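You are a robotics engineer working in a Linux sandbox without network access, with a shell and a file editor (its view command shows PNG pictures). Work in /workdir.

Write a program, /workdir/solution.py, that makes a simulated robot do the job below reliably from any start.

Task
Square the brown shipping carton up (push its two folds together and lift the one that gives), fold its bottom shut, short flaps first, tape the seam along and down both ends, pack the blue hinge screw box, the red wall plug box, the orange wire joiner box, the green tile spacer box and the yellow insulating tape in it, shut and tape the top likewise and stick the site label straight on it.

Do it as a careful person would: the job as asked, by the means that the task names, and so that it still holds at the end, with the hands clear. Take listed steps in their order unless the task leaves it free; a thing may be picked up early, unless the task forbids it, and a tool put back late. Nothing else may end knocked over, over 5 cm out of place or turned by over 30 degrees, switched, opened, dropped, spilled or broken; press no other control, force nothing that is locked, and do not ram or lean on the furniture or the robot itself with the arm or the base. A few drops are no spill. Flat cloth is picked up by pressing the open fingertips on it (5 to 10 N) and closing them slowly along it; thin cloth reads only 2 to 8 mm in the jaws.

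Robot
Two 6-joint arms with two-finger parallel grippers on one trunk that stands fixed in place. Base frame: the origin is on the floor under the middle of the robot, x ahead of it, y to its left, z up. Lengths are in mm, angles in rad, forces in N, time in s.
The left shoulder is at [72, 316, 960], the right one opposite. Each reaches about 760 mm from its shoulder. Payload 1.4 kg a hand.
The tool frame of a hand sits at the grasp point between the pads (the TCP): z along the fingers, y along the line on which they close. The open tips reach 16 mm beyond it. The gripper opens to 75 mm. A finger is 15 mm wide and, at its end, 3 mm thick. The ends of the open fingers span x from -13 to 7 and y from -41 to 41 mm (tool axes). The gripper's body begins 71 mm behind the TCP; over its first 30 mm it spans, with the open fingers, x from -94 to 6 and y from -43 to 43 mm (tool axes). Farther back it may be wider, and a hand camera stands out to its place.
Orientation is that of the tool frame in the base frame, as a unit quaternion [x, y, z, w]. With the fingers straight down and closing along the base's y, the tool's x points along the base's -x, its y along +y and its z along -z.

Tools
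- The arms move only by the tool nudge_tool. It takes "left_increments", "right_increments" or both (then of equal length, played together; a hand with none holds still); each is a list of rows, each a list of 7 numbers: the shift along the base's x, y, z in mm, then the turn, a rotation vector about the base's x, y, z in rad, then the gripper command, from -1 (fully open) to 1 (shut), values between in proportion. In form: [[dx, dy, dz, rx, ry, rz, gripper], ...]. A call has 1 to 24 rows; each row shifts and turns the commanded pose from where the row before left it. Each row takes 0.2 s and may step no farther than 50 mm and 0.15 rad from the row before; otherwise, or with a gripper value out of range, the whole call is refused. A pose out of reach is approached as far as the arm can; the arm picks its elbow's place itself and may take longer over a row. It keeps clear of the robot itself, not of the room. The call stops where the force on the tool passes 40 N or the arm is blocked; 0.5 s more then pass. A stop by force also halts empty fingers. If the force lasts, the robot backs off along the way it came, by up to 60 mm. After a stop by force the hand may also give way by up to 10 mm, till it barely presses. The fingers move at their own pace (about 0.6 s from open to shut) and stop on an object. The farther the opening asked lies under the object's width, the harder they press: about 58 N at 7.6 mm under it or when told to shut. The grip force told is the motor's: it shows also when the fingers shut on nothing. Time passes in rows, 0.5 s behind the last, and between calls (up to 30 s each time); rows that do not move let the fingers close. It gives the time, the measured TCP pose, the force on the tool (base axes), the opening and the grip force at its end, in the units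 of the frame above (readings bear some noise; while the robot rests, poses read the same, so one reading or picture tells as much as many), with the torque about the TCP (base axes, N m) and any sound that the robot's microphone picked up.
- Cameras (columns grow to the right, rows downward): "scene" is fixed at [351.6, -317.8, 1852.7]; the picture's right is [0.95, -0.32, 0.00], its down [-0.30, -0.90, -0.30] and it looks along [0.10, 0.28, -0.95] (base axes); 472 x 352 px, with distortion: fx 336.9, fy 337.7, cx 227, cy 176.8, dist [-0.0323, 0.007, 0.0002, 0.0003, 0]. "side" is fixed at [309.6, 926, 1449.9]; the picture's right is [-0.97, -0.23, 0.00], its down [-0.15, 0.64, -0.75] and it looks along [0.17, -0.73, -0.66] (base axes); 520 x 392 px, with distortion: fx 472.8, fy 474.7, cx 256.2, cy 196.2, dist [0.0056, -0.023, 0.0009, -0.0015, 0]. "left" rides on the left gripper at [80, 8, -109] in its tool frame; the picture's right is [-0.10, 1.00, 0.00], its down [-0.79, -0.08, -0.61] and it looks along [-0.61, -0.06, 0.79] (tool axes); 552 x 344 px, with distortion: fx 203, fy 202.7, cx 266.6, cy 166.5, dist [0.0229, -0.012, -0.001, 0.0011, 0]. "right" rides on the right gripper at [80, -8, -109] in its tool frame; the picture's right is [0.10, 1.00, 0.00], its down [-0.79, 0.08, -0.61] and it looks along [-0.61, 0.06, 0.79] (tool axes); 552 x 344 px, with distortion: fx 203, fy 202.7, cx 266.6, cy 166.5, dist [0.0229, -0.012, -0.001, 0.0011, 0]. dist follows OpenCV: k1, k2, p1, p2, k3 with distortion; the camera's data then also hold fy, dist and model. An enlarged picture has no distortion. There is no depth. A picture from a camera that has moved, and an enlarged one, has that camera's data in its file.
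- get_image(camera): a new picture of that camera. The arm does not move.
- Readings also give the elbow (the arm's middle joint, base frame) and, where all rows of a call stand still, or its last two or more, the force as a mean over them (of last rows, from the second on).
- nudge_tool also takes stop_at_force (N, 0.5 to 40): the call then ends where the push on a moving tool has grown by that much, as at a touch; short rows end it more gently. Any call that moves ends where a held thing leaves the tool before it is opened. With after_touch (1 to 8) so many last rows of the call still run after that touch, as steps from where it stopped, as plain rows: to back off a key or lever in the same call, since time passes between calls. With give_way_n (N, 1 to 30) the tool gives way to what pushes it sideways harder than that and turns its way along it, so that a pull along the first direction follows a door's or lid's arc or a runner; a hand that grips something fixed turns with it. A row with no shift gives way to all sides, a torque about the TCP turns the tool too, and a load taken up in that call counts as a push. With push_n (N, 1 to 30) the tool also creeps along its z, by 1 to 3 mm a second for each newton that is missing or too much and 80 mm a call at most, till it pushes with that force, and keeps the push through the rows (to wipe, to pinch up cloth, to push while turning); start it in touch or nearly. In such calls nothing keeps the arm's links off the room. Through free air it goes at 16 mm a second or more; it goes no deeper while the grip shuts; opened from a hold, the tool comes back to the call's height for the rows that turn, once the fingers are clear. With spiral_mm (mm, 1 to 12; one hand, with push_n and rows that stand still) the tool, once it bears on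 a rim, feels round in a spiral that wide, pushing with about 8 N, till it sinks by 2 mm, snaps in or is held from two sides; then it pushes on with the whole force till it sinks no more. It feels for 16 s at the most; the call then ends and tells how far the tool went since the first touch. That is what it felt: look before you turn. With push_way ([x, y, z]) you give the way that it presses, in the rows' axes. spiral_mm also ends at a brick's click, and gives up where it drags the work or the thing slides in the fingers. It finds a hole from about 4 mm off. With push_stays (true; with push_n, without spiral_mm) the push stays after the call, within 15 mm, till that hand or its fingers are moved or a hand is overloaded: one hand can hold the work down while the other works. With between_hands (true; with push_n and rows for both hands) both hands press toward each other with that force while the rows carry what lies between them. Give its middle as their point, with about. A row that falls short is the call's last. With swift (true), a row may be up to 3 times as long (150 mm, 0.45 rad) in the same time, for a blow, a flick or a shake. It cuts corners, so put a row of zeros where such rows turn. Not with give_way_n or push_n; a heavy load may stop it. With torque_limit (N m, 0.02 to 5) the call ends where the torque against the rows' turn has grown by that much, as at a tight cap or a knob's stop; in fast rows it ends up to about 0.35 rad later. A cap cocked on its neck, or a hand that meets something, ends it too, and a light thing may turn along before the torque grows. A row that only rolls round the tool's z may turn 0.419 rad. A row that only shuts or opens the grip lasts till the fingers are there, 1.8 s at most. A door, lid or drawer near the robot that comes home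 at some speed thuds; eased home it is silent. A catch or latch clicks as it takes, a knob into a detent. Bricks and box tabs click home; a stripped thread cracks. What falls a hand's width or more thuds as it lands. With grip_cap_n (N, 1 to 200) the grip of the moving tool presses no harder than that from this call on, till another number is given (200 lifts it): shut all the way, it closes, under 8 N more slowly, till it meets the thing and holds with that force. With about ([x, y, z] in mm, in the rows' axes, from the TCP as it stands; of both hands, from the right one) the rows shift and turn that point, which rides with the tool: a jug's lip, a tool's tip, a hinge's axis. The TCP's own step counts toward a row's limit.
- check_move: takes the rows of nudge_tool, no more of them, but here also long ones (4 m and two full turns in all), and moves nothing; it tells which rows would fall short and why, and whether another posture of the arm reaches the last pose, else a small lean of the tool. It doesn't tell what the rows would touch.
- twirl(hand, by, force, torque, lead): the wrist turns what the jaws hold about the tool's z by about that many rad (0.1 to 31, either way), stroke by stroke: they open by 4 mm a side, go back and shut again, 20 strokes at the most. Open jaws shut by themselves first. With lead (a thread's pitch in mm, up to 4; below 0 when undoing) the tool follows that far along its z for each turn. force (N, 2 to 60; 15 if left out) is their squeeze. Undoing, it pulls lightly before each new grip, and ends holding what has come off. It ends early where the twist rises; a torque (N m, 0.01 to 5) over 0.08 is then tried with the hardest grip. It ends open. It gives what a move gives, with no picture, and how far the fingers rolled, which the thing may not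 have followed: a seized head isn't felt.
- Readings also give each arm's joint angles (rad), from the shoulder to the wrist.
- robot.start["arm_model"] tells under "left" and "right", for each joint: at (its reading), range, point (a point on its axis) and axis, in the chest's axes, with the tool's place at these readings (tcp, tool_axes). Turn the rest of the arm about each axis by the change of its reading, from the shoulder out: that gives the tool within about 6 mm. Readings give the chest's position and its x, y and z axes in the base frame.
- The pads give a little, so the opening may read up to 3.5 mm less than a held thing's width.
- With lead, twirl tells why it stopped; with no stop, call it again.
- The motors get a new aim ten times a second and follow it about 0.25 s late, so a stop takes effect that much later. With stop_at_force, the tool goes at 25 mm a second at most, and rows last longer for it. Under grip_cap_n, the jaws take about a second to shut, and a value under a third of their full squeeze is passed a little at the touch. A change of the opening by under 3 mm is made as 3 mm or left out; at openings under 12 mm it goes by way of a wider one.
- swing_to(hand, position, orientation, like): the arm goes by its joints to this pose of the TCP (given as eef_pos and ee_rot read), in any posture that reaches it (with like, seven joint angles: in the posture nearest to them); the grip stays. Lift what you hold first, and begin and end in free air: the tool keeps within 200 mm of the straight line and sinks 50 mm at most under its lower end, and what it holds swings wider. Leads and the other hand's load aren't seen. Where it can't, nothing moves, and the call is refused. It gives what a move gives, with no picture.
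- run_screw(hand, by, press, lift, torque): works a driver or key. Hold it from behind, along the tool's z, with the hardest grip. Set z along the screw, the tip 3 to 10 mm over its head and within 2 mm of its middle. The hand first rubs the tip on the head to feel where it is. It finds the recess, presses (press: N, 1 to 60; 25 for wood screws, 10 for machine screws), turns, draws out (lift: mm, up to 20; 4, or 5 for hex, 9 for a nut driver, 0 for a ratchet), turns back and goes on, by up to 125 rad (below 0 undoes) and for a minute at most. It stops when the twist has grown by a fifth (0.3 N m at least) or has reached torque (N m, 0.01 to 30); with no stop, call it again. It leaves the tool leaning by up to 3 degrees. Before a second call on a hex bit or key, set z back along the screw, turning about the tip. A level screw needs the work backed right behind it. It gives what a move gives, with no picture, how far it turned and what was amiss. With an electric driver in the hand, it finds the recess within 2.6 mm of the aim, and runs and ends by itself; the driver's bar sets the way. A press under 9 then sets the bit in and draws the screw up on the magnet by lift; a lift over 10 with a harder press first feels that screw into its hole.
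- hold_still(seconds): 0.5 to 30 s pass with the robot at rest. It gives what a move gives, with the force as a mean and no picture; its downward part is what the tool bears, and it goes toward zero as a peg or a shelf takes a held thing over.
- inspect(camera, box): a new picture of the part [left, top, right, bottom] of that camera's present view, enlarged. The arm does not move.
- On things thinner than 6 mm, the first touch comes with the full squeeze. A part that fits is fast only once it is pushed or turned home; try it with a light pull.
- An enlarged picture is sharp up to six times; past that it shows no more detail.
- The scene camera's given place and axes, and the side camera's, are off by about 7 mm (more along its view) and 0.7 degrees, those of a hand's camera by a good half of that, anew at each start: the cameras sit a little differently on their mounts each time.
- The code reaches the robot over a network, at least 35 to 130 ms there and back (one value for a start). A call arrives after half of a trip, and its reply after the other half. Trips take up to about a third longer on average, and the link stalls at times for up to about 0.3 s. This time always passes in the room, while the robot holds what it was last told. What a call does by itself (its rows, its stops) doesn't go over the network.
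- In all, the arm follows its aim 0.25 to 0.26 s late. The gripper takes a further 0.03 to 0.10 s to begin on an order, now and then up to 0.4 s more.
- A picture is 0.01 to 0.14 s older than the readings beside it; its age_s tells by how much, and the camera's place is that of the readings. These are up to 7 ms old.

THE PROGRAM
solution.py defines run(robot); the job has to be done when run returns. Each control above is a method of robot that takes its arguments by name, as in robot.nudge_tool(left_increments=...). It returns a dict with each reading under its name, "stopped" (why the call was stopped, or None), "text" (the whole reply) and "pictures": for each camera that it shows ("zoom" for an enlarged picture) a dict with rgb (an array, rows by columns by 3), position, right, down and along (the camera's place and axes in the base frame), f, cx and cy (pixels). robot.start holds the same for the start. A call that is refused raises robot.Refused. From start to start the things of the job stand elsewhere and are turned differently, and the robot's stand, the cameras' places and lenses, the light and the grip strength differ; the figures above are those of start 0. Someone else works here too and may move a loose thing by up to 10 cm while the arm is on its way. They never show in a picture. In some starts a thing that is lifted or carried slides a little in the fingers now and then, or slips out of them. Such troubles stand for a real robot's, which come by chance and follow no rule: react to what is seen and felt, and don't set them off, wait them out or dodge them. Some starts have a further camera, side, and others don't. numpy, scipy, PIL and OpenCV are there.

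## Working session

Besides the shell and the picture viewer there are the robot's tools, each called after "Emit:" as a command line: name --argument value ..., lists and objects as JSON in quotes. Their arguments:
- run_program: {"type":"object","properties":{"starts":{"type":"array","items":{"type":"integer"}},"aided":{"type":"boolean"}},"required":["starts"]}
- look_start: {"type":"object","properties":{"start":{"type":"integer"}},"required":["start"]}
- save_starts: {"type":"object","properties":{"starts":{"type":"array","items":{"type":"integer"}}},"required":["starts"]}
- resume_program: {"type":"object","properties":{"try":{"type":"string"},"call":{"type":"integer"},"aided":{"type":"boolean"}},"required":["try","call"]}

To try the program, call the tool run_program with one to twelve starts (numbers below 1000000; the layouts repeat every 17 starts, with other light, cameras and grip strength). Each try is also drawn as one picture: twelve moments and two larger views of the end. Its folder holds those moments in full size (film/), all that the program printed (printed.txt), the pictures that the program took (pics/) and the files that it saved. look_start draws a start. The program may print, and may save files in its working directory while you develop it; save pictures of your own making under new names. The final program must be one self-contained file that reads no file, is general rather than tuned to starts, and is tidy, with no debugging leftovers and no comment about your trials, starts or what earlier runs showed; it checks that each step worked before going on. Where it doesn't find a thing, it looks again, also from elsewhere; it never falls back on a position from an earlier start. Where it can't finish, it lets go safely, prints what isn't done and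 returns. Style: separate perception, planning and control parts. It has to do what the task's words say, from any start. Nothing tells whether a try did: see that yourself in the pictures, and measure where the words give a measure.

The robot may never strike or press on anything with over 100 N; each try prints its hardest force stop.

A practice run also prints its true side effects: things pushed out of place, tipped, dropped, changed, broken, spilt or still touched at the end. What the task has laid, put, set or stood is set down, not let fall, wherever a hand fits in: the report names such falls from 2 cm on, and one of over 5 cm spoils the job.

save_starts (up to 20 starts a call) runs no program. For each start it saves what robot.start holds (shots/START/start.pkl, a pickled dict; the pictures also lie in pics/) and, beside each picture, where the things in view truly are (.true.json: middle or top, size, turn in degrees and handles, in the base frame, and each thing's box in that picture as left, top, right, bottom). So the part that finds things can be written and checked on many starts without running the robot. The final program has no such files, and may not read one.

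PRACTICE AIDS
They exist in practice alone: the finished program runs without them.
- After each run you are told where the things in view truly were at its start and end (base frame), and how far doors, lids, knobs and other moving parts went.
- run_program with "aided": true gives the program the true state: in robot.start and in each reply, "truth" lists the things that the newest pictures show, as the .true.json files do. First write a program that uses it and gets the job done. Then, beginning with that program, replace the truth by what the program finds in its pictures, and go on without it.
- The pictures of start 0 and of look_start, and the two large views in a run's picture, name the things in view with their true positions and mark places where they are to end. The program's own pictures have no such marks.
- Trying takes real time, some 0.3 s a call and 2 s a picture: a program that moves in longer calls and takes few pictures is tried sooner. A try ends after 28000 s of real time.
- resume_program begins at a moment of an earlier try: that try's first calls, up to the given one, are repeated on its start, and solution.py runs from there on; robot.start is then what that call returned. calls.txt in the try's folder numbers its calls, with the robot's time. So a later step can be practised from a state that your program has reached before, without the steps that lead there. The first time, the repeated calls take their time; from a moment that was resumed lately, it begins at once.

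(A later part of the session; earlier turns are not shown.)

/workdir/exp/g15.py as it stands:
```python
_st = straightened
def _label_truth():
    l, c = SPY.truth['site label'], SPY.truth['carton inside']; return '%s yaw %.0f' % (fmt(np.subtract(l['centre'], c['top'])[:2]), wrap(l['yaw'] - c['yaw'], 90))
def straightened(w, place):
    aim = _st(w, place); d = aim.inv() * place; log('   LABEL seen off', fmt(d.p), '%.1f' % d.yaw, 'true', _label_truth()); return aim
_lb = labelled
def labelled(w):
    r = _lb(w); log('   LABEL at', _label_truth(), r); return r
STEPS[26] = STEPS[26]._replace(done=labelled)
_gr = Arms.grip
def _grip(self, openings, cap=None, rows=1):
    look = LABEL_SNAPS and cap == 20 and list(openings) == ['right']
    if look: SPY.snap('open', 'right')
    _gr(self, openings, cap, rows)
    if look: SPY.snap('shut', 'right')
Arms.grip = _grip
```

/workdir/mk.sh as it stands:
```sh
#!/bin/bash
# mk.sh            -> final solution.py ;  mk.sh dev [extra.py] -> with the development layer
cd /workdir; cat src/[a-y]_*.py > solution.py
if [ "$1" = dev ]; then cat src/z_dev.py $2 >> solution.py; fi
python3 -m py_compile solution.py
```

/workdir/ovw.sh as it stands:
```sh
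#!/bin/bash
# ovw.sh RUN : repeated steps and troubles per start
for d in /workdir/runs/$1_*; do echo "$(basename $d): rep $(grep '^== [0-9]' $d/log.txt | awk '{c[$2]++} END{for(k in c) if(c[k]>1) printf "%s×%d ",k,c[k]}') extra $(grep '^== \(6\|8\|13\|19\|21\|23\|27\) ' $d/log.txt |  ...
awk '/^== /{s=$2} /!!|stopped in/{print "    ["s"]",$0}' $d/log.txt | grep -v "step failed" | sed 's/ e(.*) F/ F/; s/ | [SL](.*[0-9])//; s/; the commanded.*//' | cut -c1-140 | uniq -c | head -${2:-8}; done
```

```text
truly, at the end (base frame, mm): brown shipping carton middle [527.0, -12.0, 792.0], turned -90.0 degrees; blue hinge screw box middle [484.0, -80.0, 766.0], turned 90.0 degrees; brown shipping carton inside top [440.0, -12.0, 748.0], turned -90.0 degrees; red wall plug box middle [409.0, -85.0, 767.0], turned -88.0 degrees; orange wire joiner box middle [484.0, 16.0, 765.0], turned -91.0 degrees; green tile spacer box middle [416.0, 11.0, 763.0], turned -92.0 degrees; yellow insulating tape middle [450.0, -72.0, 796.0], turned -73.0 degrees; site label middle [402.0, -14.0, 845.0], turned -3.0 degrees; label feeder middle [416.0, -465.0, 777.0], turned -90.0 degrees; red tape gun middle [492.0, -329.0, 769.0], turned 3.0 degrees
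truly, parts that move: brown shipping carton back bottom flap turns from 90 (shut) to 0 (open) degrees: 0 at the start, -12.9 to 90.3 on the way, 90 at the end; brown shipping carton front bottom flap turns from 90 (shut) to 0 (open) degrees: 0 at the start, -0.7 to 90.3 on the way, 90 at the end; brown shipping carton left bottom flap turns from 90 (shut) to 0 (open) degrees: 0 at the start, 0 to 121.6 on the way, 89.7 at the end; brown shipping carton back wall turns from 90 (shut) to 0 (open) degrees: 178 at the start, 45 to 178 on the way, 92.2 at the end; brown shipping carton left wall turns from 90 (shut) to 0 (open) degrees: 2 at the start, 2 to 89.6 on the way, 87.8 at the end; brown shipping carton back top flap turns from 90 (shut) to 0 (open) degrees: 0 at the start, -1.4 to 90.3 on the way, 90.2 at the end; brown shipping carton front top flap turns from 90 (shut) to 0 (open) degrees: 0 at the start, -8.3 to 90.3 on the way, 90.2 at the end; brown shipping carton left top flap turns from 90 (shut) to 0 (open) degrees: 0 at the start, 0 to 121 on the way, 89.9 at the end
reached the end, cpu 84

start 223: the program ran to its end; ended at 1246 s after 933 calls; force stops 0; side effects: none; picture: runs/112_start223/film.png
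truly, at the start (base frame, mm): brown shipping carton middle [465.0, 7.0, 742.0], turned -100.0 degrees; blue hinge screw box middle [431.0, 344.0, 759.0], turned 139.0 degrees; brown shipping carton inside top [421.0, 15.0, 828.0], turned -100.0 degrees; red wall plug box middle [298.0, 207.0, 760.0], turned 111.0 degrees; orange wire joiner box middle [410.0, 226.0, 758.0], turned 11.0 degrees; green tile spacer box middle [541.0, 203.0, 757.0], turned -175.0 degrees; yellow insulating tape middle [597.0, 290.0, 749.0], turned 1.0 degrees; site label middle [363.0, -529.0, 815.0], turned -84.0 degrees; brown shipping carton back bottom flap middle [343.0, -143.0, 752.0], turned to 0.0 degrees (shut 90.0, open 0.0); brown shipping carton right bottom flap middle [340.0, -179.0, 745.0], turned to -0.0 degrees (shut 90.0, open 0.0); brown shipping carton back wall middle [435.0, -160.0, 752.0], turned to 178.0 degrees (shut 90.0, open 0.0); brown shipping carton front bottom flap middle [373.0, 24.0, 742.0], turned to 0.0 degrees (shut 90.0, open 0.0); brown shipping carton left bottom flap middle [383.0, 58.0, 749.0], turned to 0.0 degrees (shut 90.0, open 0.0); brown shipping carton left wall middle [471.0, 42.0, 749.0], turned to 2.0 degrees (shut 90.0, open 0.0); brown shipping carton back top flap middle [527.0, -177.0, 752.0], turned to 0.0 degrees (shut 90.0, open 0.0); brown shipping carton front top flap middle [557.0, -9.0, 742.0], turned to 0.0 degrees (shut 90.0, open 0.0)
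truly, at the end (base frame, mm): brown shipping carton middle [522.0, -8.0, 792.0], turned -88.0 degrees; blue hinge screw box middle [486.0, -72.0, 766.0], turned 90.0 degrees; brown shipping carton inside top [435.0, -10.0, 748.0], turned -88.0 degrees; red wall plug box middle [410.0, -74.0, 767.0], turned 92.0 degrees; orange wire joiner box middle [481.0, 17.0, 764.0], turned 83.0 degrees; green tile spacer box middle [401.0, 21.0, 764.0], turned 89.0 degrees; yellow insulating tape middle [449.0, -73.0, 796.0], turned -96.0 degrees; site label middle [396.0, -8.0, 845.0], turned 3.0 degrees; label feeder middle [389.0, -526.0, 777.0], turned -84.0 degrees; red tape gun middle [431.0, -363.0, 769.0], turned -6.0 degrees
truly, parts that move: brown shipping carton back bottom flap turns from 90 (shut) to 0 (open) degrees: 0 at the start, -13.6 to 90.3 on the way, 90 at the end; brown shipping carton right bottom flap turns from 90 (shut) to 0 (open) degrees: -0 at the start, -0 to 120.2 on the way, 89.7 at the end; brown shipping carton back wall turns from 90 (shut) to 0 (open) degrees: 178 at the start, 45 to 178 on the way, 90.2 at the end; brown shipping carton front bottom flap turns from 90 (shut) to 0 (open) degrees: 0 at the start, -0.1 to 90.3 on the way, 90 at the end; brown shipping carton left bottom flap turns from 90 (shut) to 0 (open) degrees: 0 at the start, -0.2 to 119 on the way, 89.7 at the end; brown shipping carton left wall turns from 90 (shut) to 0 (open) degrees: 2 at the start, 2 to 90.2 on the way, 89.8 at the end; brown shipping carton back top flap turns from 90 (shut) to 0 (open) degrees: 0 at the start, -1 to 90.3 on the way, 90.2 at the end; brown shipping carton front top flap turns from 90 (shut) to 0 (open) degrees: 0 at the start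, -9.6 to 90.3 on the way, 90.1 at the end
reached the end, cpu 87

start 224: the program ran to its end; ended at 1176 s after 853 calls; force stops 0; side effects: none; picture: runs/112_start224/film.png
truly, at the start (base frame, mm): brown shipping carton middle [405.0, -25.0, 742.0], turned -73.0 degrees; blue hinge screw box middle [632.0, 261.0, 759.0], turned 175.0 degrees; brown shipping carton inside top [362.0, -38.0, 828.0], turned -73.0 degrees; red wall plug box middle [317.0, 290.0, 760.0], turned 79.0 degrees; orange wire joiner box middle [415.0, 285.0, 758.0], turned -32.0 degrees; green tile spacer box middle [428.0, 180.0, 757.0], turned 72.0 degrees; yellow insulating tape middle [676.0, 352.0, 749.0], turned 29.0 degrees; site label middle [512.0, -556.0, 815.0], turned -129.0 degrees; brown shipping carton front bottom flap middle [315.0, -53.0, 742.0], turned to 0.0 degrees (shut 90.0, open 0.0); brown shipping carton left bottom flap middle [309.0, -18.0, 749.0], turned to 0.0 degrees (shut 90.0, open 0.0); brown shipping carton left wall middle [395.0, 9.0, 749.0], turned to 2.0 degrees (shut 90.0, open 0.0); brown shipping carton back bottom flap middle [366.0, -215.0, 752.0], turned to 0.0 degrees (shut 90.0, open 0.0); brown shipping carton back wall middle [455.0, -187.0, 752.0], turned to 178.0 degrees (shut 90.0, open 0.0); brown shipping carton right bottom flap middle [380.0, -247.0, 745.0], turned to -0.0 degrees (shut 90.0, open 0.0); brown shipping carton left top flap middle [481.0, 35.0, 749.0], turned to 0.0 degrees (shut 90.0, open 0.0); brown shipping carton front top flap middle [495.0, 3.0, 742.0], turned to 0.0 degrees (shut 90.0, open 0.0)
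truly, at the end (base frame, mm): brown shipping carton middle [519.0, -7.0, 792.0], turned -90.0 degrees; blue hinge screw box middle [477.0, -79.0, 766.0], turned 87.0 degrees; brown shipping carton inside top [432.0, -6.0, 748.0], turned -90.0 degrees; red wall plug box middle [402.0, -72.0, 767.0], turned -90.0 degrees; orange wire joiner box middle [483.0, 18.0, 764.0], turned -91.0 degrees; green tile spacer box middle [402.0, 26.0, 764.0], turned -91.0 degrees; yellow insulating tape middle [441.0, -67.0, 796.0], turned -38.0 degrees; site label middle [391.0, -12.0, 845.0], turned 1.0 degrees; label feeder middle [532.0, -572.0, 777.0], turned -129.0 degrees; red tape gun middle [534.0, -396.0, 769.0], turned 10.0 degrees
truly, parts that move: brown shipping carton front bottom flap turns from 90 (shut) to 0 (open) degrees: 0 at the start, -0.4 to 90.3 on the way, 90 at the end; brown shipping carton left bottom flap turns from 90 (shut) to 0 (open) degrees: 0 at the start, -0.6 to 121.8 on the way, 89.7 at the end; brown shipping carton left wall turns from 90 (shut) to 0 (open) degrees: 2 at the start, 2 to 89.6 on the way, 87.7 at the end; brown shipping carton back bottom flap turns from 90 (shut) to 0 (open) degrees: 0 at the start, -13.5 to 90.3 on the way, 90 at the end; brown shipping carton back wall turns from 90 (shut) to 0 (open) degrees: 178 at the start, 45 to 178 on the way, 92.3 at the end; brown shipping carton right bottom flap turns from 90 (shut) to 0 (open) degrees: -0 at the start, -0 to 122 on the way, 89.7 at the end; brown shipping carton left top flap turns from 90 (shut) to 0 (open) degrees: 0 at the start, 0 to 121.7 on the way, 89.8 at the end; brown shipping carton front top flap turns from 90 (shut) to 0 (open) degrees: 0 at the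 start, -9.2 to 90.3 on the way, 90.1 at the end
reached the end, cpu 77

start 225: the program ran to its end; ended at 1136 s after 853 calls; force stops 0; side effects: none; picture: runs/112_start225/film.png
truly, at the start (base frame, mm): brown shipping carton middle [499.0, 107.0, 742.0], turned -83.0 degrees; blue hinge screw box middle [369.0, 295.0, 759.0], turned 110.0 degrees; brown shipping carton inside top [455.0, 101.0, 828.0], turned -83.0 degrees; red wall plug box middle [479.0, 466.0, 760.0], turned 114.0 degrees; orange wire joiner box middle [537.0, 361.0, 758.0], turned -15.0 degrees; green tile spacer box middle [357.0, 452.0, 757.0], turned -69.0 degrees; yellow insulating tape middle [637.0, 421.0, 749.0], turned -110.0 degrees; site label middle [427.0, -442.0, 815.0], turned -72.0 degrees; brown shipping carton back bottom flap middle [428.0, -74.0, 752.0], turned to 0.0 degrees (shut 90.0, open 0.0); brown shipping carton front bottom flap middle [406.0, 95.0, 742.0], turned to 0.0 degrees (shut 90.0, open 0.0); brown shipping carton left bottom flap middle [406.0, 130.0, 749.0], turned to 0.0 degrees (shut 90.0, open 0.0); brown shipping carton right bottom flap middle [436.0, -108.0, 745.0], turned to -0.0 degrees (shut 90.0, open 0.0); brown shipping carton back wall middle [521.0, -62.0, 752.0], turned to 178.0 degrees (shut 90.0, open 0.0); brown shipping carton left wall middle [495.0, 142.0, 749.0], turned to 2.0 degrees (shut 90.0, open 0.0); brown shipping carton back top flap middle [614.0, -50.0, 752.0], turned to 0.0 degrees (shut 90.0, open 0.0); brown shipping carton front top flap middle [592.0, 119.0, 742.0], turned to 0.0 degrees (shut 90.0, open 0.0)
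truly, at the end (base frame, mm): brown shipping carton middle [519.0, -13.0, 792.0], turned -88.0 degrees; blue hinge screw box middle [482.0, -81.0, 766.0], turned 87.0 degrees; brown shipping carton inside top [432.0, -16.0, 748.0], turned -88.0 degrees; red wall plug box middle [409.0, -78.0, 767.0], turned 92.0 degrees; orange wire joiner box middle [479.0, 13.0, 764.0], turned -94.0 degrees; yellow insulating tape middle [448.0, -82.0, 796.0], turned 172.0 degrees; site label middle [392.0, -20.0, 845.0], turned 1.0 degrees; label feeder middle [451.0, -435.0, 777.0], turned -72.0 degrees
truly, parts that move: brown shipping carton back bottom flap turns from 90 (shut) to 0 (open) degrees: 0 at the start, -12.4 to 90.3 on the way, 90 at the end; brown shipping carton front bottom flap turns from 90 (shut) to 0 (open) degrees: 0 at the start, -1.6 to 90.3 on the way, 90 at the end; brown shipping carton left bottom flap turns from 90 (shut) to 0 (open) degrees: 0 at the start, 0 to 122.4 on the way, 89.7 at the end; brown shipping carton right bottom flap turns from 90 (shut) to 0 (open) degrees: -0 at the start, -0 to 120.3 on the way, 89.7 at the end; brown shipping carton back wall turns from 90 (shut) to 0 (open) degrees: 178 at the start, 45 to 178 on the way, 89.8 at the end; brown shipping carton left wall turns from 90 (shut) to 0 (open) degrees: 2 at the start, 2 to 90.2 on the way, 90.2 at the end; brown shipping carton back top flap turns from 90 (shut) to 0 (open) degrees: 0 at the start, -1.4 to 90.3 on the way, 90.2 at the end; brown shipping carton front top flap turns from 90 (shut) to 0 (open) degrees: 0 at the start, -9 to 90.3 on the way, 90.1 at the end
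reached the end, cpu 80

start 226: the program ran to its end; ended at 1337 s after 1039 calls; force stops 0; side effects: none; picture: runs/112_start226/film.png
truly, at the start (base frame, mm): brown shipping carton middle [370.0, 0.0, 742.0], turned -90.0 degrees; blue hinge screw box middle [293.0, 357.0, 759.0], turned 36.0 degrees; brown shipping carton inside top [325.0, 0.0, 828.0], turned -90.0 degrees; red wall plug box middle [255.0, 186.0, 760.0], turned 117.0 degrees; orange wire joiner box middle [459.0, 380.0, 758.0], turned -22.0 degrees; green tile spacer box middle [366.0, 179.0, 757.0], turned -135.0 degrees; yellow insulating tape middle [540.0, 229.0, 749.0], turned -3.0 degrees; site label middle [290.0, -515.0, 815.0], turned -90.0 degrees; label feeder middle [316.0, -515.0, 777.0], turned -90.0 degrees; red tape gun middle [394.0, -391.0, 769.0], turned 2.0 degrees; brown shipping carton left wall middle [370.0, 35.0, 749.0], turned to 2.0 degrees (shut 90.0, open 0.0); brown shipping carton left bottom flap middle [280.0, 35.0, 749.0], turned to 0.0 degrees (shut 90.0, open 0.0); brown shipping carton left top flap middle [460.0, 35.0, 749.0], turned to 0.0 degrees (shut 90.0, open 0.0); brown shipping carton front bottom flap middle [276.0, 0.0, 742.0], turned to 0.0 degrees (shut 90.0, open 0.0); brown shipping carton right bottom flap middle [280.0, -205.0, 745.0], turned to -0.0 degrees (shut 90.0, open 0.0); brown shipping carton front top flap middle [464.0, 0.0, 742.0], turned to 0.0 degrees (shut 90.0, open 0.0)
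truly, at the end (base frame, mm): brown shipping carton middle [521.0, -8.0, 792.0], turned -91.0 degrees; blue hinge screw box middle [480.0, -75.0, 766.0], turned -92.0 degrees; brown shipping carton inside top [434.0, -7.0, 748.0], turned -91.0 degrees; red wall plug box middle [406.0, -76.0, 767.0], turned 92.0 degrees; orange wire joiner box middle [484.0, 18.0, 764.0], turned -98.0 degrees; green tile spacer box middle [402.0, 23.0, 764.0], turned 91.0 degrees; yellow insulating tape middle [445.0, -69.0, 796.0], turned -37.0 degrees; site label middle [388.0, -6.0, 846.0], turned 0.0 degrees; label feeder middle [316.0, -515.0, 777.0], turned -90.0 degrees; red tape gun middle [396.0, -382.0, 769.0], turned 3.0 degrees
truly, parts that move: brown shipping carton left wall turns from 90 (shut) to 0 (open) degrees: 2 at the start, 2 to 90 on the way, 88.5 at the end; brown shipping carton left bottom flap turns from 90 (shut) to 0 (open) degrees: 0 at the start, 0 to 119.4 on the way, 89.7 at the end; brown shipping carton left top flap turns from 90 (shut) to 0 (open) degrees: 0 at the start, 0 to 120.5 on the way, 89.9 at the end; brown shipping carton front bottom flap turns from 90 (shut) to 0 (open) degrees: 0 at the start, -0.1 to 90.3 on the way, 90 at the end; brown shipping carton right bottom flap turns from 90 (shut) to 0 (open) degrees: -0 at the start, -0 to 121.9 on the way, 89.7 at the end; brown shipping carton front top flap turns from 90 (shut) to 0 (open) degrees: 0 at the start, -9.5 to 90.3 on the way, 90.1 at the end; brown shipping carton right wall turns from 90 (shut) to 0 (open) degrees: 2 at the start, 2 to 135 on the way, 88.5 at the end; brown shipping carton back bottom flap turns from 90 (shut) to 0 (open) degrees: 0 at the start,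 -13.6 to 90.3 on the way, 90 at the end
reached the end, cpu 99

start 227: the program ran to its end; ended at 1201 s after 872 calls; force stops 0; side effects: none; picture: runs/112_start227/film.png
truly, at the start (base frame, mm): brown shipping carton middle [381.0, 43.0, 742.0], turned -83.0 degrees; blue hinge screw box middle [375.0, 400.0, 759.0], turned -103.0 degrees; brown shipping carton inside top [337.0, 38.0, 828.0], turned -83.0 degrees; red wall plug box middle [339.0, 281.0, 760.0], turned -111.0 degrees; orange wire joiner box middle [573.0, 176.0, 758.0], turned 96.0 degrees; green tile spacer box middle [454.0, 231.0, 757.0], turned 12.0 degrees; yellow insulating tape middle [524.0, 382.0, 749.0], turned 116.0 degrees; site label middle [334.0, -505.0, 815.0], turned -113.0 degrees; brown shipping carton front bottom flap middle [288.0, 32.0, 742.0], turned to 0.0 degrees (shut 90.0, open 0.0); brown shipping carton back bottom flap middle [308.0, -137.0, 752.0], turned to 0.0 degrees (shut 90.0, open 0.0); brown shipping carton left bottom flap middle [288.0, 67.0, 749.0], turned to 0.0 degrees (shut 90.0, open 0.0); brown shipping carton back wall middle [401.0, -126.0, 752.0], turned to 178.0 degrees (shut 90.0, open 0.0); brown shipping carton left wall middle [377.0, 78.0, 749.0], turned to 2.0 degrees (shut 90.0, open 0.0); brown shipping carton front top flap middle [474.0, 54.0, 742.0], turned to 0.0 degrees (shut 90.0, open 0.0); brown shipping carton back top flap middle [495.0, -114.0, 752.0], turned to 0.0 degrees (shut 90.0, open 0.0); brown shipping carton left top flap middle [466.0, 89.0, 749.0], turned to 0.0 degrees (shut 90.0, open 0.0)
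truly, at the end (base frame, mm): brown shipping carton middle [516.0, -17.0, 792.0], turned -88.0 degrees; blue hinge screw box middle [479.0, -90.0, 766.0], turned 89.0 degrees; brown shipping carton inside top [429.0, -20.0, 748.0], turned -88.0 degrees; red wall plug box middle [404.0, -91.0, 767.0], turned 92.0 degrees; orange wire joiner box middle [476.0, 4.0, 764.0], turned -97.0 degrees; green tile spacer box middle [399.0, 6.0, 763.0], turned -89.0 degrees; yellow insulating tape middle [442.0, -82.0, 796.0], turned 106.0 degrees; site label middle [388.0, -23.0, 845.0], turned 7.0 degrees; label feeder middle [358.0, -515.0, 777.0], turned -113.0 degrees; red tape gun middle [447.0, -348.0, 769.0], turned 0.0 degrees
truly, parts that move: brown shipping carton front bottom flap turns from 90 (shut) to 0 (open) degrees: 0 at the start, -0.1 to 90.3 on the way, 90 at the end; brown shipping carton back bottom flap turns from 90 (shut) to 0 (open) degrees: 0 at the start, -13.7 to 90.3 on the way, 90 at the end; brown shipping carton left bottom flap turns from 90 (shut) to 0 (open) degrees: 0 at the start, 0 to 120.4 on the way, 89.7 at the end; brown shipping carton back wall turns from 90 (shut) to 0 (open) degrees: 178 at the start, 45 to 178 on the way, 90.6 at the end; brown shipping carton left wall turns from 90 (shut) to 0 (open) degrees: 2 at the start, 2 to 90.2 on the way, 89.4 at the end; brown shipping carton front top flap turns from 90 (shut) to 0 (open) degrees: 0 at the start, -9.6 to 90.3 on the way, 90.1 at the end; brown shipping carton back top flap turns from 90 (shut) to 0 (open) degrees: 0 at the start, -1.9 to 90.3 on the way, 90 at the end; brown shipping carton left top flap turns from 90 (shut) to 0 (open) degrees: 0 at the start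, 0 to 119.3 on the way, 89.8 at the end
reached the end, cpu 79
```

```bash
cd /workdir; ./ovw.sh 112 6; awk '/^== /{on=($2==26)} on' runs/112_start227/log.txt | cut -c1-170
```

```text
112_start216: rep 10×2 17×2  extra  0 thud
112_start217: rep 14×2 15×2 18×3  extra 6 8  1 thud
      1     [18] #660 set_down:8 L(556 200 932) F(-0 0 0) w22.6 heard: thud stopped in row 11 (left hand): the held thing left the tool
112_start218: rep  extra  0 thud
112_start219: rep 1×2  extra  0 thud
112_start220: rep 16×2 17×2  extra  0 thud
      1     [10] #251 take_gun:8 R(547 -363 967) F(-2 1 1) w0.0 stopped in row 24 (right hand): the held thing left the tool
112_start221: rep 16×2  extra 6  0 thud
112_start222: rep 14×4 17×2  extra 8  0 thud
      1     [14]    !! TROUBLE at pick_up:4 the fingers do not get round the blue hinge screw box
      1     [14] #449 pick_up:10 L(399 380 814) F(-1 0 -0) w43.0 stopped in row 5 (left hand): the held thing left the tool
      1     [14]    !! TROUBLE at set_down:11 the blue hinge screw box has slipped from the fingers
112_start223: rep 16×3 17×2  extra 6  0 thud
      1     [16] #494 set_down:8 L(483 195 929) F(-4 1 -2) w21.1 stopped in row 6 (left hand): the held thing left the tool
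112_start224: rep 16×2  extra  0 thud
112_start225: rep 16×2  extra  0 thud
      1     [3]    !! carton seen wrongly
      1     [4]    !! carton seen wrongly
      1     [5]    !! carton seen wrongly
      1     [9]    !! carton seen wrongly
      1     [10]    !! carton seen wrongly
      1     [12]    !! carton seen wrongly
112_start226: rep 14×4  extra  0 thud
      1     [14] #426 pick_up:10 L(276 336 794) F(-0 -1 1) w30.2 stopped in row 4 (left hand): the held thing left the tool
      1     [14]    !! TROUBLE at pick_up:6 the blue hinge screw box is not between the fingers
      1     [25] #741 take_gun:8 R(384 -405 940) F(-0 2 -1) w17.9 stopped in row 19 (right hand): the held thing left the tool
112_start227: rep 16×2  extra  0 thud
== 26 sticking the label on (resume at 807, t=1124)
#811 sight_label:4 R(301 -472 977) e(3 0 1) F(-1 1 -1) w75.0
#814 peel_label:4 L(287 518 1070) e(-1 -0 0) F(-0 -0 0) w0.0 R(300 -472 974) e(2 0 -1) F(-0 1 1) w29.9
#816 peel_label:6 R(271 -480 835) e(0 -2 -1) F(-0 0 1) w29.9
#818 peel_label:7 R(271 -477 834) e(0 0 -2) F(0 -2 -1) w29.9
#820 peel_label:7 R(270 -478 834) e(0 1 -2) F(0 0 0) w29.9
#822 peel_label:7 R(271 -480 835) e(0 -0 -2) F(-0 0 -0) w29.9
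#824 peel_label:8 R(298 -486 818) e(-1 0 1) F(-1 0 1) w29.9
#826 peel_label:10 R(302 -491 829) e(3 -5 11) F(-2 0 4) w0.5
#828 peel_label:13 R(298 -486 924) e(-0 -0 -3) F(0 -1 -2) w0.5
#830 lay_label:5 R(391 -51 948) e(-0 -5 1) F(-3 0 -1) w0.5
#832 lay_label:6 R(391 -45 948) e(-1 -4 1) F(2 -0 -0) w0.5
#834 lay_label:6 R(391 -46 947) e(-1 -4 1) F(0 -0 0) w0.5
   LABEL seen off (0 4 0) 2.3 true (-44 1) yaw 5
#837 lay_label:9 R(393 -46 946) e(-1 -0 -2) F(2 -0 0) w0.5
#839 lay_label:10 R(394 -47 947) e(-1 -1 -3) F(-0 -0 -1) w0.5
#841 lay_label:13 R(396 -60 861) e(0 0 5) F(1 0 1) w0.5
#843 lay_label:14 L(391 25 891) e(1 -1 5) F(2 -1 1) w0.0 | S(429 -20) y2.0 s1 (90 90 90 90)
#845 dab_label:2 L(389 9 862) e(-1 4 -4) F(-1 1 0) w0.0 | S(429 -21) y2.0 s1 (90 90 90 90)
#847 lay_label:16 L(382 -4 850) e(-9 10 2) F(-4 4 15) w0.0
#849 lay_label:18 R(397 -60 861) e(1 1 5) F(0 -0 1) w14.5
#851 lay_label:19 R(394 -139 885) e(-2 1 -3) F(1 1 -0) w14.5
#853 lay_label:20 L(391 -10 861) e(-0 4 -5) F(0 1 -2) w0.0
#855 dab_label:2 L(393 -67 868) e(-0 1 3) F(-1 2 0) w0.0
#857 dab_label:2 L(391 -63 860) e(-3 5 -6) F(0 1 -1) w0.0
#859 stick_label:12 L(392 -63 904) e(-1 4 -2) F(-0 1 -1) w0.0
#861 carton:4 L(286 519 1066) e(-1 1 -3) F(1 1 1) w0.0
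#863 carton:4 R(296 -510 1061) e(3 -0 -1) F(-1 1 -2) w14.5
   SEEN S(432 -19) y2.4 s-0 (90 90 90 90)  TRUE S(429 -21) y2.0 s1 (90 90 90 90) fits (1.26) 1 1.26
   LABEL at (-41 -3) yaw 5 True
#867 sight_gun:2 R(295 -511 1063) e(1 -1 0) F(1 -0 -0) w74.8
#869 sight_gun:7 R(335 -365 882) e(1 -2 2) F(2 0 1) w74.8
   GUN seen (361 -363 769) 0 r0 true (353 -365 769) yaw 0.0 tilt 0 fresh
#872 run:17 R(293 -512 1060) e(-0 -2 -3) F(1 0 -1) w74.8
```

```bash
cd /workdir && awk '/^# CONTROL: the label/{on=1} on' src/p_steps.py; awk '/^# PLANNING: the tape gun and the label/{on=1} /^# PLANNING: packing/{on=0} on' src/k_poses.py | awk '/^LABEL|^def label|^def on_label|^def .*label/{on=1} on' | head -70
```

```text
# CONTROL: the label
# ======================================================================================
def sight_label(w):
    """Looks at the label on its feeder from the hand; if it is not there, at that whole side of the table."""
    for _ in range(3):
        aimed = w.room.feeder
        view = w.look('right', aimed * lattice(170, 130), enlarged=False)
        found = find_label(Chart([view], aimed.p[:2] - 200, aimed.p[:2] + 200, LABEL_Z, step=1.0))
        if found.misfit < WELL_SEEN:
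            w.room.feeder = found.pose
            return found.pose
        w.room.feeder = w.search('right', find_label, LABEL_Z) or aimed
    raise Trouble('the label is not on its feeder')


def peel_label(w, place):
    """Pinches the label's free end, short of the feeder's lip, and peels it off upward."""
    arms, feeder = w.arms, sight_label(w)
    pitch, azimuth = label_approach(w.space('right', w.room.boxes(without=('feeder', 'carton'))), feeder, place)
    arms.grip({'left': 0, 'right': 30})
    before = on_label_end(feeder, LABEL_GRIP + 3 * w.attempt, 0, azimuth, pitch, 35)
    w.travel('right', before)
    arms.settle('right', before)
    arms.shift('right', 35 * before.R[:, 2], step=10)
    for _ in range(4):
        arms.grip({'right': 0}, cap=20, rows=6)
        if arms.width('right') < 2.5:
            w.label_hold = azimuth, pitch
            return arms.shift('right', 110 * Z, step=8, loose=True)
        arms.grip({'right': 30}, rows=3)
        arms.shift('right', -6 * feeder.R[:, 0])
    raise Trouble('the fingers do not shut on the label')


def straightened(w, place):
    """The place to aim at for the label, which hangs from the fingers over it, to come to lie straight in that place."""
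    plane = level_pose(*place.p[:2], w.arms.tip('right')[2] + 10, place.yaw)
    label, misfit = find_hanging_label(w.eyes.chart('scene', plane.p, 110, plane.p[2] - 35), plane)
    off = plane.inv() * label if misfit < WELL_SEEN else Pose()
    if abs(off.yaw) > 20 or abs(off.p[1]) > 30:
        off = Pose()
    turn = off.yaw ** 3 / (off.yaw ** 2 + 9)  # a turn of a degree or two is mostly the picture's noise
    return place * level_pose(off.p[0], 0, 0, 0) * level_pose(*off.p[:2], 0, turn + LABEL_VEER).inv()


def dab_label(w, place, *spots):
    """Presses the label on with the left fingertips, at these distances from its middle."""
    w.arms.go('left', [on_label(place, x, 0, z, press) for x in spots for z, press in ((20, 0), (2, 6), (2, 6), (20, 0))], step=15)


def lay_label(w, place):
    """Lays the held label in its place; the left hand presses its one half on and holds it while the right one lets go."""
    arms, (azimuth, pitch) = w.arms, w.label_hold
    arms.load['right'] = Load(Pose(), vec(0, 0, 50, 65)[None], TIP, 0.0)
    over = on_label_end(place, LABEL_GRIP + 15, 102, azimuth, pitch)
    w.travel('right', over)
    arms.settle('right', over)
    aim = straightened(w, place)
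    over = on_label_end(aim, LABEL_GRIP + 15, 102, azimuth, pitch)
    arms.go('right', over, step=8, turn=3)
    arms.settle('right', over)
    aim = aim.moved(arms.goal['right'].p - over.p)
    arms.load['right'] = None
    arms.go('right', [on_label_end(aim, LABEL_GRIP + x, z, azimuth, pitch) for x, z in ((15, 55), (7, 38), (2, 20), (0, 9))], step=8)
    w.travel('left', on_label(place, 45, 0, 40))
    dab_label(w, place, 45, 25)
    arms.go('left', [on_label(place, 5, 0, 20), on_label(place, 5, 0, 2, 8)], step=15)
    w.label_hold, w.label_half_on = None, True
    arms.grip({'right': 14}, rows=3)
    arms.go('right', [on_label_end(aim, x, z, azimuth, pitch) for x, z in ((-55, 14), (-100, 14), (-120, 40))], step=6, loose=True)
    arms.go('left', on_label(place, 5, 0, 20))


def stick_label(w):
    """Takes the label, lays it on the carton and presses it on, or does what is left of that."""
    place = label_place(w.carton().pose)
    if w.label_half_on:
        w.travel('left', on_label(place, 5, 0, 40))
        dab_label(w, place, 5)
    else:
        if not w.label_hold:
            peel_label(w, place)
        lay_label(w, place)
    dab_label(w, place, -12, -30, -48)
    w.label_half_on = False
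    w.arms.go('left', on_label(place, -48, 0, 60))


def labelled(w):
    if w.label_hold or w.label_half_on:
        return False
    carton = w.carton()
    top = carton.pose * (lattice(2 * FLANK, 2 * END) + TOP * Z)
    found = find_label(Chart([w.see('left', top)], top.min(0)[:2] - 10, top.max(0)[:2] + 10, top[0, 2], step=1.0))
    if found.misfit > 2 * WELL_SEEN:
        return False
    require(abs(wrap(found.pose.yaw - label_place(carton.pose).yaw, 180)) < 10, 'the label is stuck on askew')
    return True
LABEL_GRIP = -41.0  # how far along the label, from its middle, the fingertips reach
LABEL_VEER = 1.3    # by how many degrees the label turns as it is laid down


def gun_grip(gun):
    return level_pose(*gun.p, gun.yaw) * Pose(GUN_GRIP, heading(90))


def room_beside_handle(room, gun, opening):
    return Obstacles(room.boxes(without=('gun',))).clearance(placed(hand_balls(opening), gun_grip(gun)))


def opening_for_gun(room, gun):
    """As wide as the things beside the gun's handle allow."""
    return next((opening for opening in (44, 40, 36) if room_beside_handle(room, gun, opening) > 8), 32)


def gun_place(room, gun):
    """Where to put the gun back: where it lay, or a little aside where that leaves the hand more room."""
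    others = Obstacles(room.boxes(without=('gun',)))

    def ease(place):
        free = min(20, room_beside_handle(room, place, 44), others.clearance(placed(GUN_BALLS, place)))
        return free - norm(place.p - gun.p) / 4 - place.angle_to(gun) / 2

    return max((gun * level_pose(0, aside, 0, turn) for aside in range(-30, 31, 3) for turn in (-8, -4, 0, 4, 8)), key=ease)


def hand_ease(arm, pose, opening, boxes, other_arm):
    """The room that the hand has at a pose near the table, and on its way there."""
    space = Space(arm, hand_balls(round(opening)), boxes, other_arm)
    return min(15, Obstacles(boxes).clearance(placed(space.outline, pose)), 4 * space.ease(pose, 4), space.ease(pose.backed(45), 15))


def plan_carrying_gun(arm, room, home, other_arm, failed):
    """A firm grip on the gun's handle, the opening for it, how the gun sits in it, where to let go, and how the gun will lie then; or None."""
    gun, others, clutter = room.gun, room.boxes(without=('gun',)), room.boxes(without=('handle',))
    obstacles, openings = Obstacles(others), across_handle(gun) + vec(14, 20, 28, 40)

    def grips():
        for along, pitch, turn, tilt in itertools.product((35, 18, 0, -25, -45), (130, 110, 90, 70, 50), (0, 180), (0, -15, 15)):
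            hold = Pose(R=rot(X, -roll_of(gun))) * Pose((along, 0, 4), heading(pitch, turn))
            grip = gun * Pose(R=rot(X, tilt)) * hold
            free = {opening: hand_ease(arm, grip, opening, clutter, other_arm) for opening in openings}
            opening = max(free, key=lambda opening: free[opening] + opening / 2)
            shunned = 12 * sum(norm(hold.p - other.p) < 5 for other in failed)
            if free[opening] > 2 and (along < 30 or roll_of(gun) == 0):  # farther along, the fingers might catch the plate
                yield free[opening] + along / 4 + opening / 2 - 2 * abs(tilt) - abs(pitch - 90) / 20 - shunned, grip, opening, hold

    def places():
        spots = [level_pose(x, y, 0, yaw) for x in range(380, 561, 60) for y in range(-480, -199, 40) for yaw in range(-90, 61, 30)]
        rolls, slope, rest = RIGHTING[roll_of(gun)]
        for roll, spot in itertools.product(rolls, [level_pose(*home.p[:2], 0, home.yaw)] + spots):
            held, lying = spot * resting_gun(roll, slope), spot * resting_gun(*rest)
            free = min(obstacles.clearance(np.vstack([placed(GUN_BALLS, held), placed(GUN_BALLS, lying)])), room_beside_handle(room, lying, 40))
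            if free > (20 if roll else 2) and (roll or norm(lying.p - gun.p) > 15):
                yield min(free, 45 if roll else 2) - norm(lying.p - home.p) / 5 - abs(spot.yaw - home.yaw) / 4, held, lying

    for (_, grip, opening, hold), (_, held, lying) in sorted(itertools.product(grips(), places()), key=lambda move: -move[0][0] - move[1][0]):
        release = held * hold
        if release.R[2, 2] < 0 and arm.margin([release, release.moved(45 * Z)]) > 0.06:
            if hand_ease(arm, release, openings[0], others, other_arm) > 4:
                return grip, opening, hold.inv(), release, lying
    return None


def plan_pushing_gun(arm, room, home, other_arm):
    """Where the shut fingertips start and end a push on the gun's roll that brings it clear of its neighbours, and where it will lie."""
    gun, others = room.gun, room.boxes(without=('gun',))
    roll, obstacles = Pose((*(gun * (HUB * (1, 1, 0)))[:2], TABLE_Z + 32)), Obstacles(others)
```

```bash
cd /workdir && grep -n "LABEL seen" -B6 -A3 exp/g15.py src/z_dev.py | cut -c1-260 | head -30; for f in runs/10[0-9]*/log.txt runs/11*/log.txt runs/09[5-9]*/log.txt; do a=$(grep "LABEL seen" $f | tail -1 | sed 's/.*off//'); b=$(grep "LABEL at" $f | tail -1 | sed 's/.*at//'); [ -n "$b" ] && echo "${f:5:12} $a | $b"; done | column -c 200
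```

```text
exp/g15.py-1-_st = straightened
exp/g15.py-2-def _label_truth():
exp/g15.py-3-    l, c = SPY.truth['site label'], SPY.truth['carton inside']; return '%s yaw %.0f' % (fmt(np.subtract(l['centre'], c['top'])[:2]), wrap(l['yaw'] - c['yaw'], 90))
exp/g15.py-4-def straightened(w, place):
exp/g15.py:5:    aim = _st(w, place); d = aim.inv() * place; log('   LABEL seen off', fmt(d.p), '%.1f' % d.yaw, 'true', _label_truth()); return aim
exp/g15.py-6-_lb = labelled
exp/g15.py-7-def labelled(w):
exp/g15.py-8-    r = _lb(w); log('   LABEL at', _label_truth(), r); return rbash: column: command not found
```

```bash
cd /workdir && for f in runs/10[0-9]*/log.txt runs/11*/log.txt runs/09[5-9]*/log.txt; do a=$(grep "LABEL seen" $f | tail -1 | sed 's/.*) \([-0-9.]*\) true.*yaw/\1/'); b=$(grep "LABEL at" $f | tail -1 | sed 's/.*yaw \([-0-9]*\).*/\1/'); [ -n "$b" ] && echo -n "${f:5:3}_$(echo $f | sed 's/.*start//; s/\/.*//'): $a -> $b | "; done | fold -w 200; echo; grep "carton seen wrongly" -B1 runs/112_start225/log.txt | grep SEEN | cut -c1-170
```

```text
100_90: 1.3 4 -> 6 | 100_92: 1.7 0 -> 0 | 100_98: 7.5 6 -> -1 | 100_99: 1.3 3 -> 3 | 104_112: 0.4 0 -> 1 | 104_113: 1.3 6 -> 3 | 104_114: 0.9 1 -> 1 | 104_115: 4.4 4 -> -1 | 104_116: 1.5 4 -> 2 | 104_
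117: 1.3 0 -> -1 | 104_118: 0.7 0 -> -1 | 104_119: 1.5 3 -> 0 | 104_120: -0.0 -3 -> -3 | 104_121: 1.3 1 -> 0 | 104_122: 1.3 2 -> 0 | 104_123: 0.8 -1 -> -2 | 105_113: 1.3 6 -> 3 | 112_216: 1.3 0 -> -1 
| 112_217: 1.3 6 -> 2 | 112_218: 1.3 0 -> -1 | 112_219: 1.3 1 -> -1 | 112_220: 1.4 2 -> 0 | 112_221: -0.2 1 -> 2 | 112_222: -2.5 -5 -> -3 | 112_223: 1.3 2 -> 1 | 112_224: -0.1 1 -> 1 | 112_225: 1.3 0 
-> -1 | 112_226: 1.3 6 -> 1 | 112_227: 2.3 5 -> 5 | 095_78: 0.2 2 -> 2 | 095_79: -0.0 5 -> 3 | 095_80: -2.6 1 -> 4 | 095_81: -0.5 5 -> 5 | 095_82: 1.9 3 -> 3 | 095_83: -1.3 1 -> 2 | 095_84: 0.7 0 -> 0
 | 095_86: -5.3 -6 -> 0 | 095_87: 0.1 1 -> 2 | 095_88: -2.2 -1 -> 1 | 095_89: -1.2 -1 -> 1 | 
   SEEN S(438 1) y3.0 s-4 (-1 1 0 -1)  TRUE S(430 4) y3.0 s-4 (0 0 1 0) fits (1.09 0.50) 2 1.09
   SEEN S(441 -11) y0.7 s-1 (-1 1 -0 -0)  TRUE S(433 -8) y1.0 s-1 (0 0 1 0) fits (1.11 1.10) 2 1.11
   SEEN S(442 -5) y-0.2 s-2 (-1 1 62 -1)  TRUE S(434 -3) y0.0 s-2 (0 0 63 0) fits (1.15 1.14 1.03) 3 1.15
   SEEN S(442 -13) y-1.2 s-2 (47 53 85 88)  TRUE S(434 -11) y-1.0 s-2 (48 53 89 89) fits (1.17 1.02 0.96 0.85) 4 1.17
   SEEN S(442 -13) y-1.2 s-2 (47 53 86 89)  TRUE S(434 -11) y-1.0 s-2 (48 53 89 89) fits (1.20) 1 1.20
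   SEEN S(436 -9) y0.2 s2 (-0 2 -1 0)  TRUE S(428 -7) y0.0 s2 (1 2 -0 0) fits (1.12 0.82) 2 1.12
   SEEN S(436 -9) y0.1 s1 (-0 2 -1 0)  TRUE S(428 -7) y0.0 s2 (1 1 -0 0) fits (1.12) 1 1.12
   SEEN S(436 -10) y0.1 s1 (-0 2 -1 -0)  TRUE S(428 -7) y0.0 s2 (1 1 -0 -0) fits (1.12) 1 1.12
   SEEN S(436 -9) y0.1 s1 (-0 2 -1 -0)  TRUE S(428 -7) y0.0 s2 (1 1 -0 -0) fits (1.11) 1 1.11
   SEEN S(436 -10) y0.3 s1 (-0 2 -1 -0)  TRUE S(428 -7) y0.0 s2 (1 1 -0 -0) fits (1.11) 1 1.11
   SEEN S(436 -9) y0.1 s1 (0 2 -1 -1)  TRUE S(428 -7) y0.0 s2 (1 1 -0 -2) fits (1.09) 1 1.09
   SEEN S(436 -9) y0.2 s1 (0 2 -1 -1)  TRUE S(428 -7) y0.0 s2 (1 1 -0 -2) fits (1.07) 1 1.07
   SEEN S(436 -9) y0.1 s2 (0 2 59 -1)  TRUE S(428 -6) y0.0 s2 (1 1 63 -2) fits (1.15 1.15 1.02) 3 1.15
```

```bash
cd /workdir && ls && wc -l src/* && python3 lint.py | tail -5 && ls bak | tail -8
```

```text
__pycache__
bak
br
cfg.sh
cs.py
dry.py
exp
lg
lint.py
log.txt
mk.sh
old
ov
ovw.sh
pics
pt.py
pv.py
rep.py
runs
sheet.py
shots
solution.py
src
start0
v
   173 src/a_geom.py
   126 src/b_robot.py
   156 src/c_things.py
   117 src/d_camera.py
   225 src/e_find.py
   135 src/f_edges.py
   109 src/g_calib.py
    63 src/h_eyes.py
   142 src/j_route.py
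   468 src/k_poses.py
   139 src/m_arms.py
   131 src/n_work.py
   801 src/p_steps.py
    58 src/q_run.py
   188 src/z_dev.py
  3031 total
UNDEFINED _label_truth ['SPY']
UNDEFINED _grip ['SPY']
unused local top ['T']
lines 3075 longest 419 over 140: 26 over 130: 92
[(517, '"""Pictures taken from one place, laid flat on a level: columns run along x and '), (1558, '"""The frame in which to tape a half of the seam that the gun has run over so ma'), (1571, '"""The skew that leaves the right arm the most reach and room, also by the robot'), (2461, '"""The left hand presses the flaps shut while the gun runs along the seam to the'), (2480, '"""The left hand anchors the carton, a full one more lightly, while the gun runs'), (2516, '"""Takes the gun, runs it over each half of the seam that lacks tape, and puts i'), (2831, "print('While letting go: %s.' % trouble)"), (2834, 'def run(robot):'), (2840, "print('Gave up at %s: %s.' % (step.name, trouble))"), (2841, "print('Not done: %s.' % '; '.join(dict.fromkeys(step.name for step in STEPS[inde"), (2849, "_LOG = open('log.txt', 'w')"), (2853, 'print(*a, file=_LOG); _LOG.flush()'), (2877, "self.n = self.moved_at = 0; self.truth = {}; self.w = None; self.shown = ''; sel"), (2880, "for t in r.get('truth', []): self.truth[t['name'].replace('brown shipping ', '')"), (2882, 'T = self.truth'), (2884, 'def carton(self, top=None): return true_carton(self.truth, self.top() if top is '), (2900, "c = self.carton(); t = self.truth.get('carton')"), (2933, "pickle.dump(enc(obj), open(name, 'wb'))"), (2945, "return dec(pickle.load(open(name, 'rb')))"), (2951, '_dump(dict(view=v, truth=SPY.truth, balls=self.hidden(), tools={h: self.body.rea'), (2988, 'T = SPY.truth; s = []'), (3002, "_dump((i, SPY.moved_at, w, SPY.truth, SPY.cams), 'ck_%s.pkl' % _key(w.arms.reply"),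 (3008, 'def run(robot):'), (3011, "found = sorted(glob.glob('/workdir/runs/*/ck_%s.pkl' % _key(robot.start)), key=o"), (3013, 'first, SPY.n, w, T, SPY.cams = _load(found[0], SPY); SPY.truth = dict(T, **SPY.t'), (3025, 'w.stand_back(); _dump((min(LAST_STEP, i) + 1, SPY.moved_at, w, SPY.truth, SPY.ca'), (3026, "log('== end (resume at %d)' % SPY.moved_at); print('reached the end, cpu %.0f' %"), (3028, "log('GAVE UP', e); print('gave up at', i, STEPS[i].name, e)"), (3030, 'log(traceback.format_exc()); print(traceback.format_exc().splitlines()[-1])'), (3031, "pickle.dump(SPY.hist, open('hist.pkl', 'wb'))"), (3035, 'def _gun_truth(tag):'), (3036, "t = SPY.truth['red tape gun']; log('   GUN', tag, fmt(t['handles'][0]), 'yaw', t"), (3043, "g = _sg(w); _gun_truth('seen %s %d r%d true' % (fmt(g.p), g.yaw, roll_of(g)) if "), (3055, "finally: log('   INJECTED SLIP'); self.grip({'right': 0}, rows=3); SPY.snap('dro"), (3060, 'def _label_truth():'), (3061, "l, c = SPY.truth['site label'], SPY.truth['carton inside']; return '%s yaw %.0f'"), (3063, "aim = _st(w, place); d = aim.inv() * place; log('   LABEL seen off', fmt(d.p), '"), (3066, "r = _lb(w); log('   LABEL at', _label_truth(), r); return r")]
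src_085
src_090
src_095
src_096
src_099
src_104
src_106
src_108
```

```bash
cd /workdir && cp -r src bak/src_112 && ./mk.sh && python3 lint.py | cut -c1-600 | tail -5 && cp solution.py bak/solution_112.py && grep -n "^def " src/p_steps.py | tail -22 && grep -n "^def " src/e_find.py
```

```text
unused top: ['run']
dups []
unused attrs []
lines 2844 longest 144 over 140: 12 over 130: 73
[(517, '"""Pictures taken from one place, laid flat on a level: columns run along x and '), (1558, '"""The frame in which to tape a half of the seam that the gun has run over so ma'), (1571, '"""The skew that leaves the right arm the most reach and room, also by the robot'), (2461, '"""The left hand presses the flaps shut while the gun runs along the seam to the'), (2480, '"""The left hand anchors the carton, a full one more lightly, while the gun runs'), (2516, '"""Takes the gun, runs it over each half of the seam that lacks tape, and puts i'), (2831, "print('While letting go: %s.' % trouble)
471:def roll(w, K, *stations, step=12.0, **slant):
476:def tape_right_half(w, carton, K, held):
495:def tape_left_half(w, carton, K, held):
518:def put_gun_back(w):
531:def tape_shut(w):
548:def taped(w):
564:def sight_goods(w, chart, goods):
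569:def note_goods(w, chart, misfit=WELL_SEEN):
581:def search_goods(w, goods, misfit=WELL_SEEN):
587:def approach_goods(w, goods, planner):
618:def pick_up(w, goods, plan):
631:def set_down(w, goods, places):
663:def move_goods(w, goods, planner):
671:def pack(w, goods):
684:def packed(w, goods):
706:def sight_label(w):
719:def peel_label(w, place):
738:def straightened(w, place):
749:def dab_label(w, place, *spots):
754:def lay_label(w, place):
777:def stick_label(w):
792:def labelled(w):
11:def best_of(fits):
15:def long_way(patch):
20:def find_goods(chart, goods, others=()):
46:def outside_carton(carton, pose, eye):
51:def shows_goods(view, carton, goods):
59:def find_gun_by_hub(chart):
72:def gun_colours(chart):
82:def gun_overlay(chart, colours, gun):
89:def climb(score, steps, trials):
96:def match_gun(chart, colours, starts):
115:def find_fallen_gun(chart):
127:def find_gun(chart):
132:def raised_guns(gun, eye):
142:def find_leaning_gun(charts):
171:def find_held_gun(chart, expected):
177:def white_patches(chart, area):
184:def find_label(chart):
190:def find_hanging_label(chart, plane):
196:def find_board(chart):
210:def tape_cells(K, hand):
216:def shows_tape(view, K, cells):
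```

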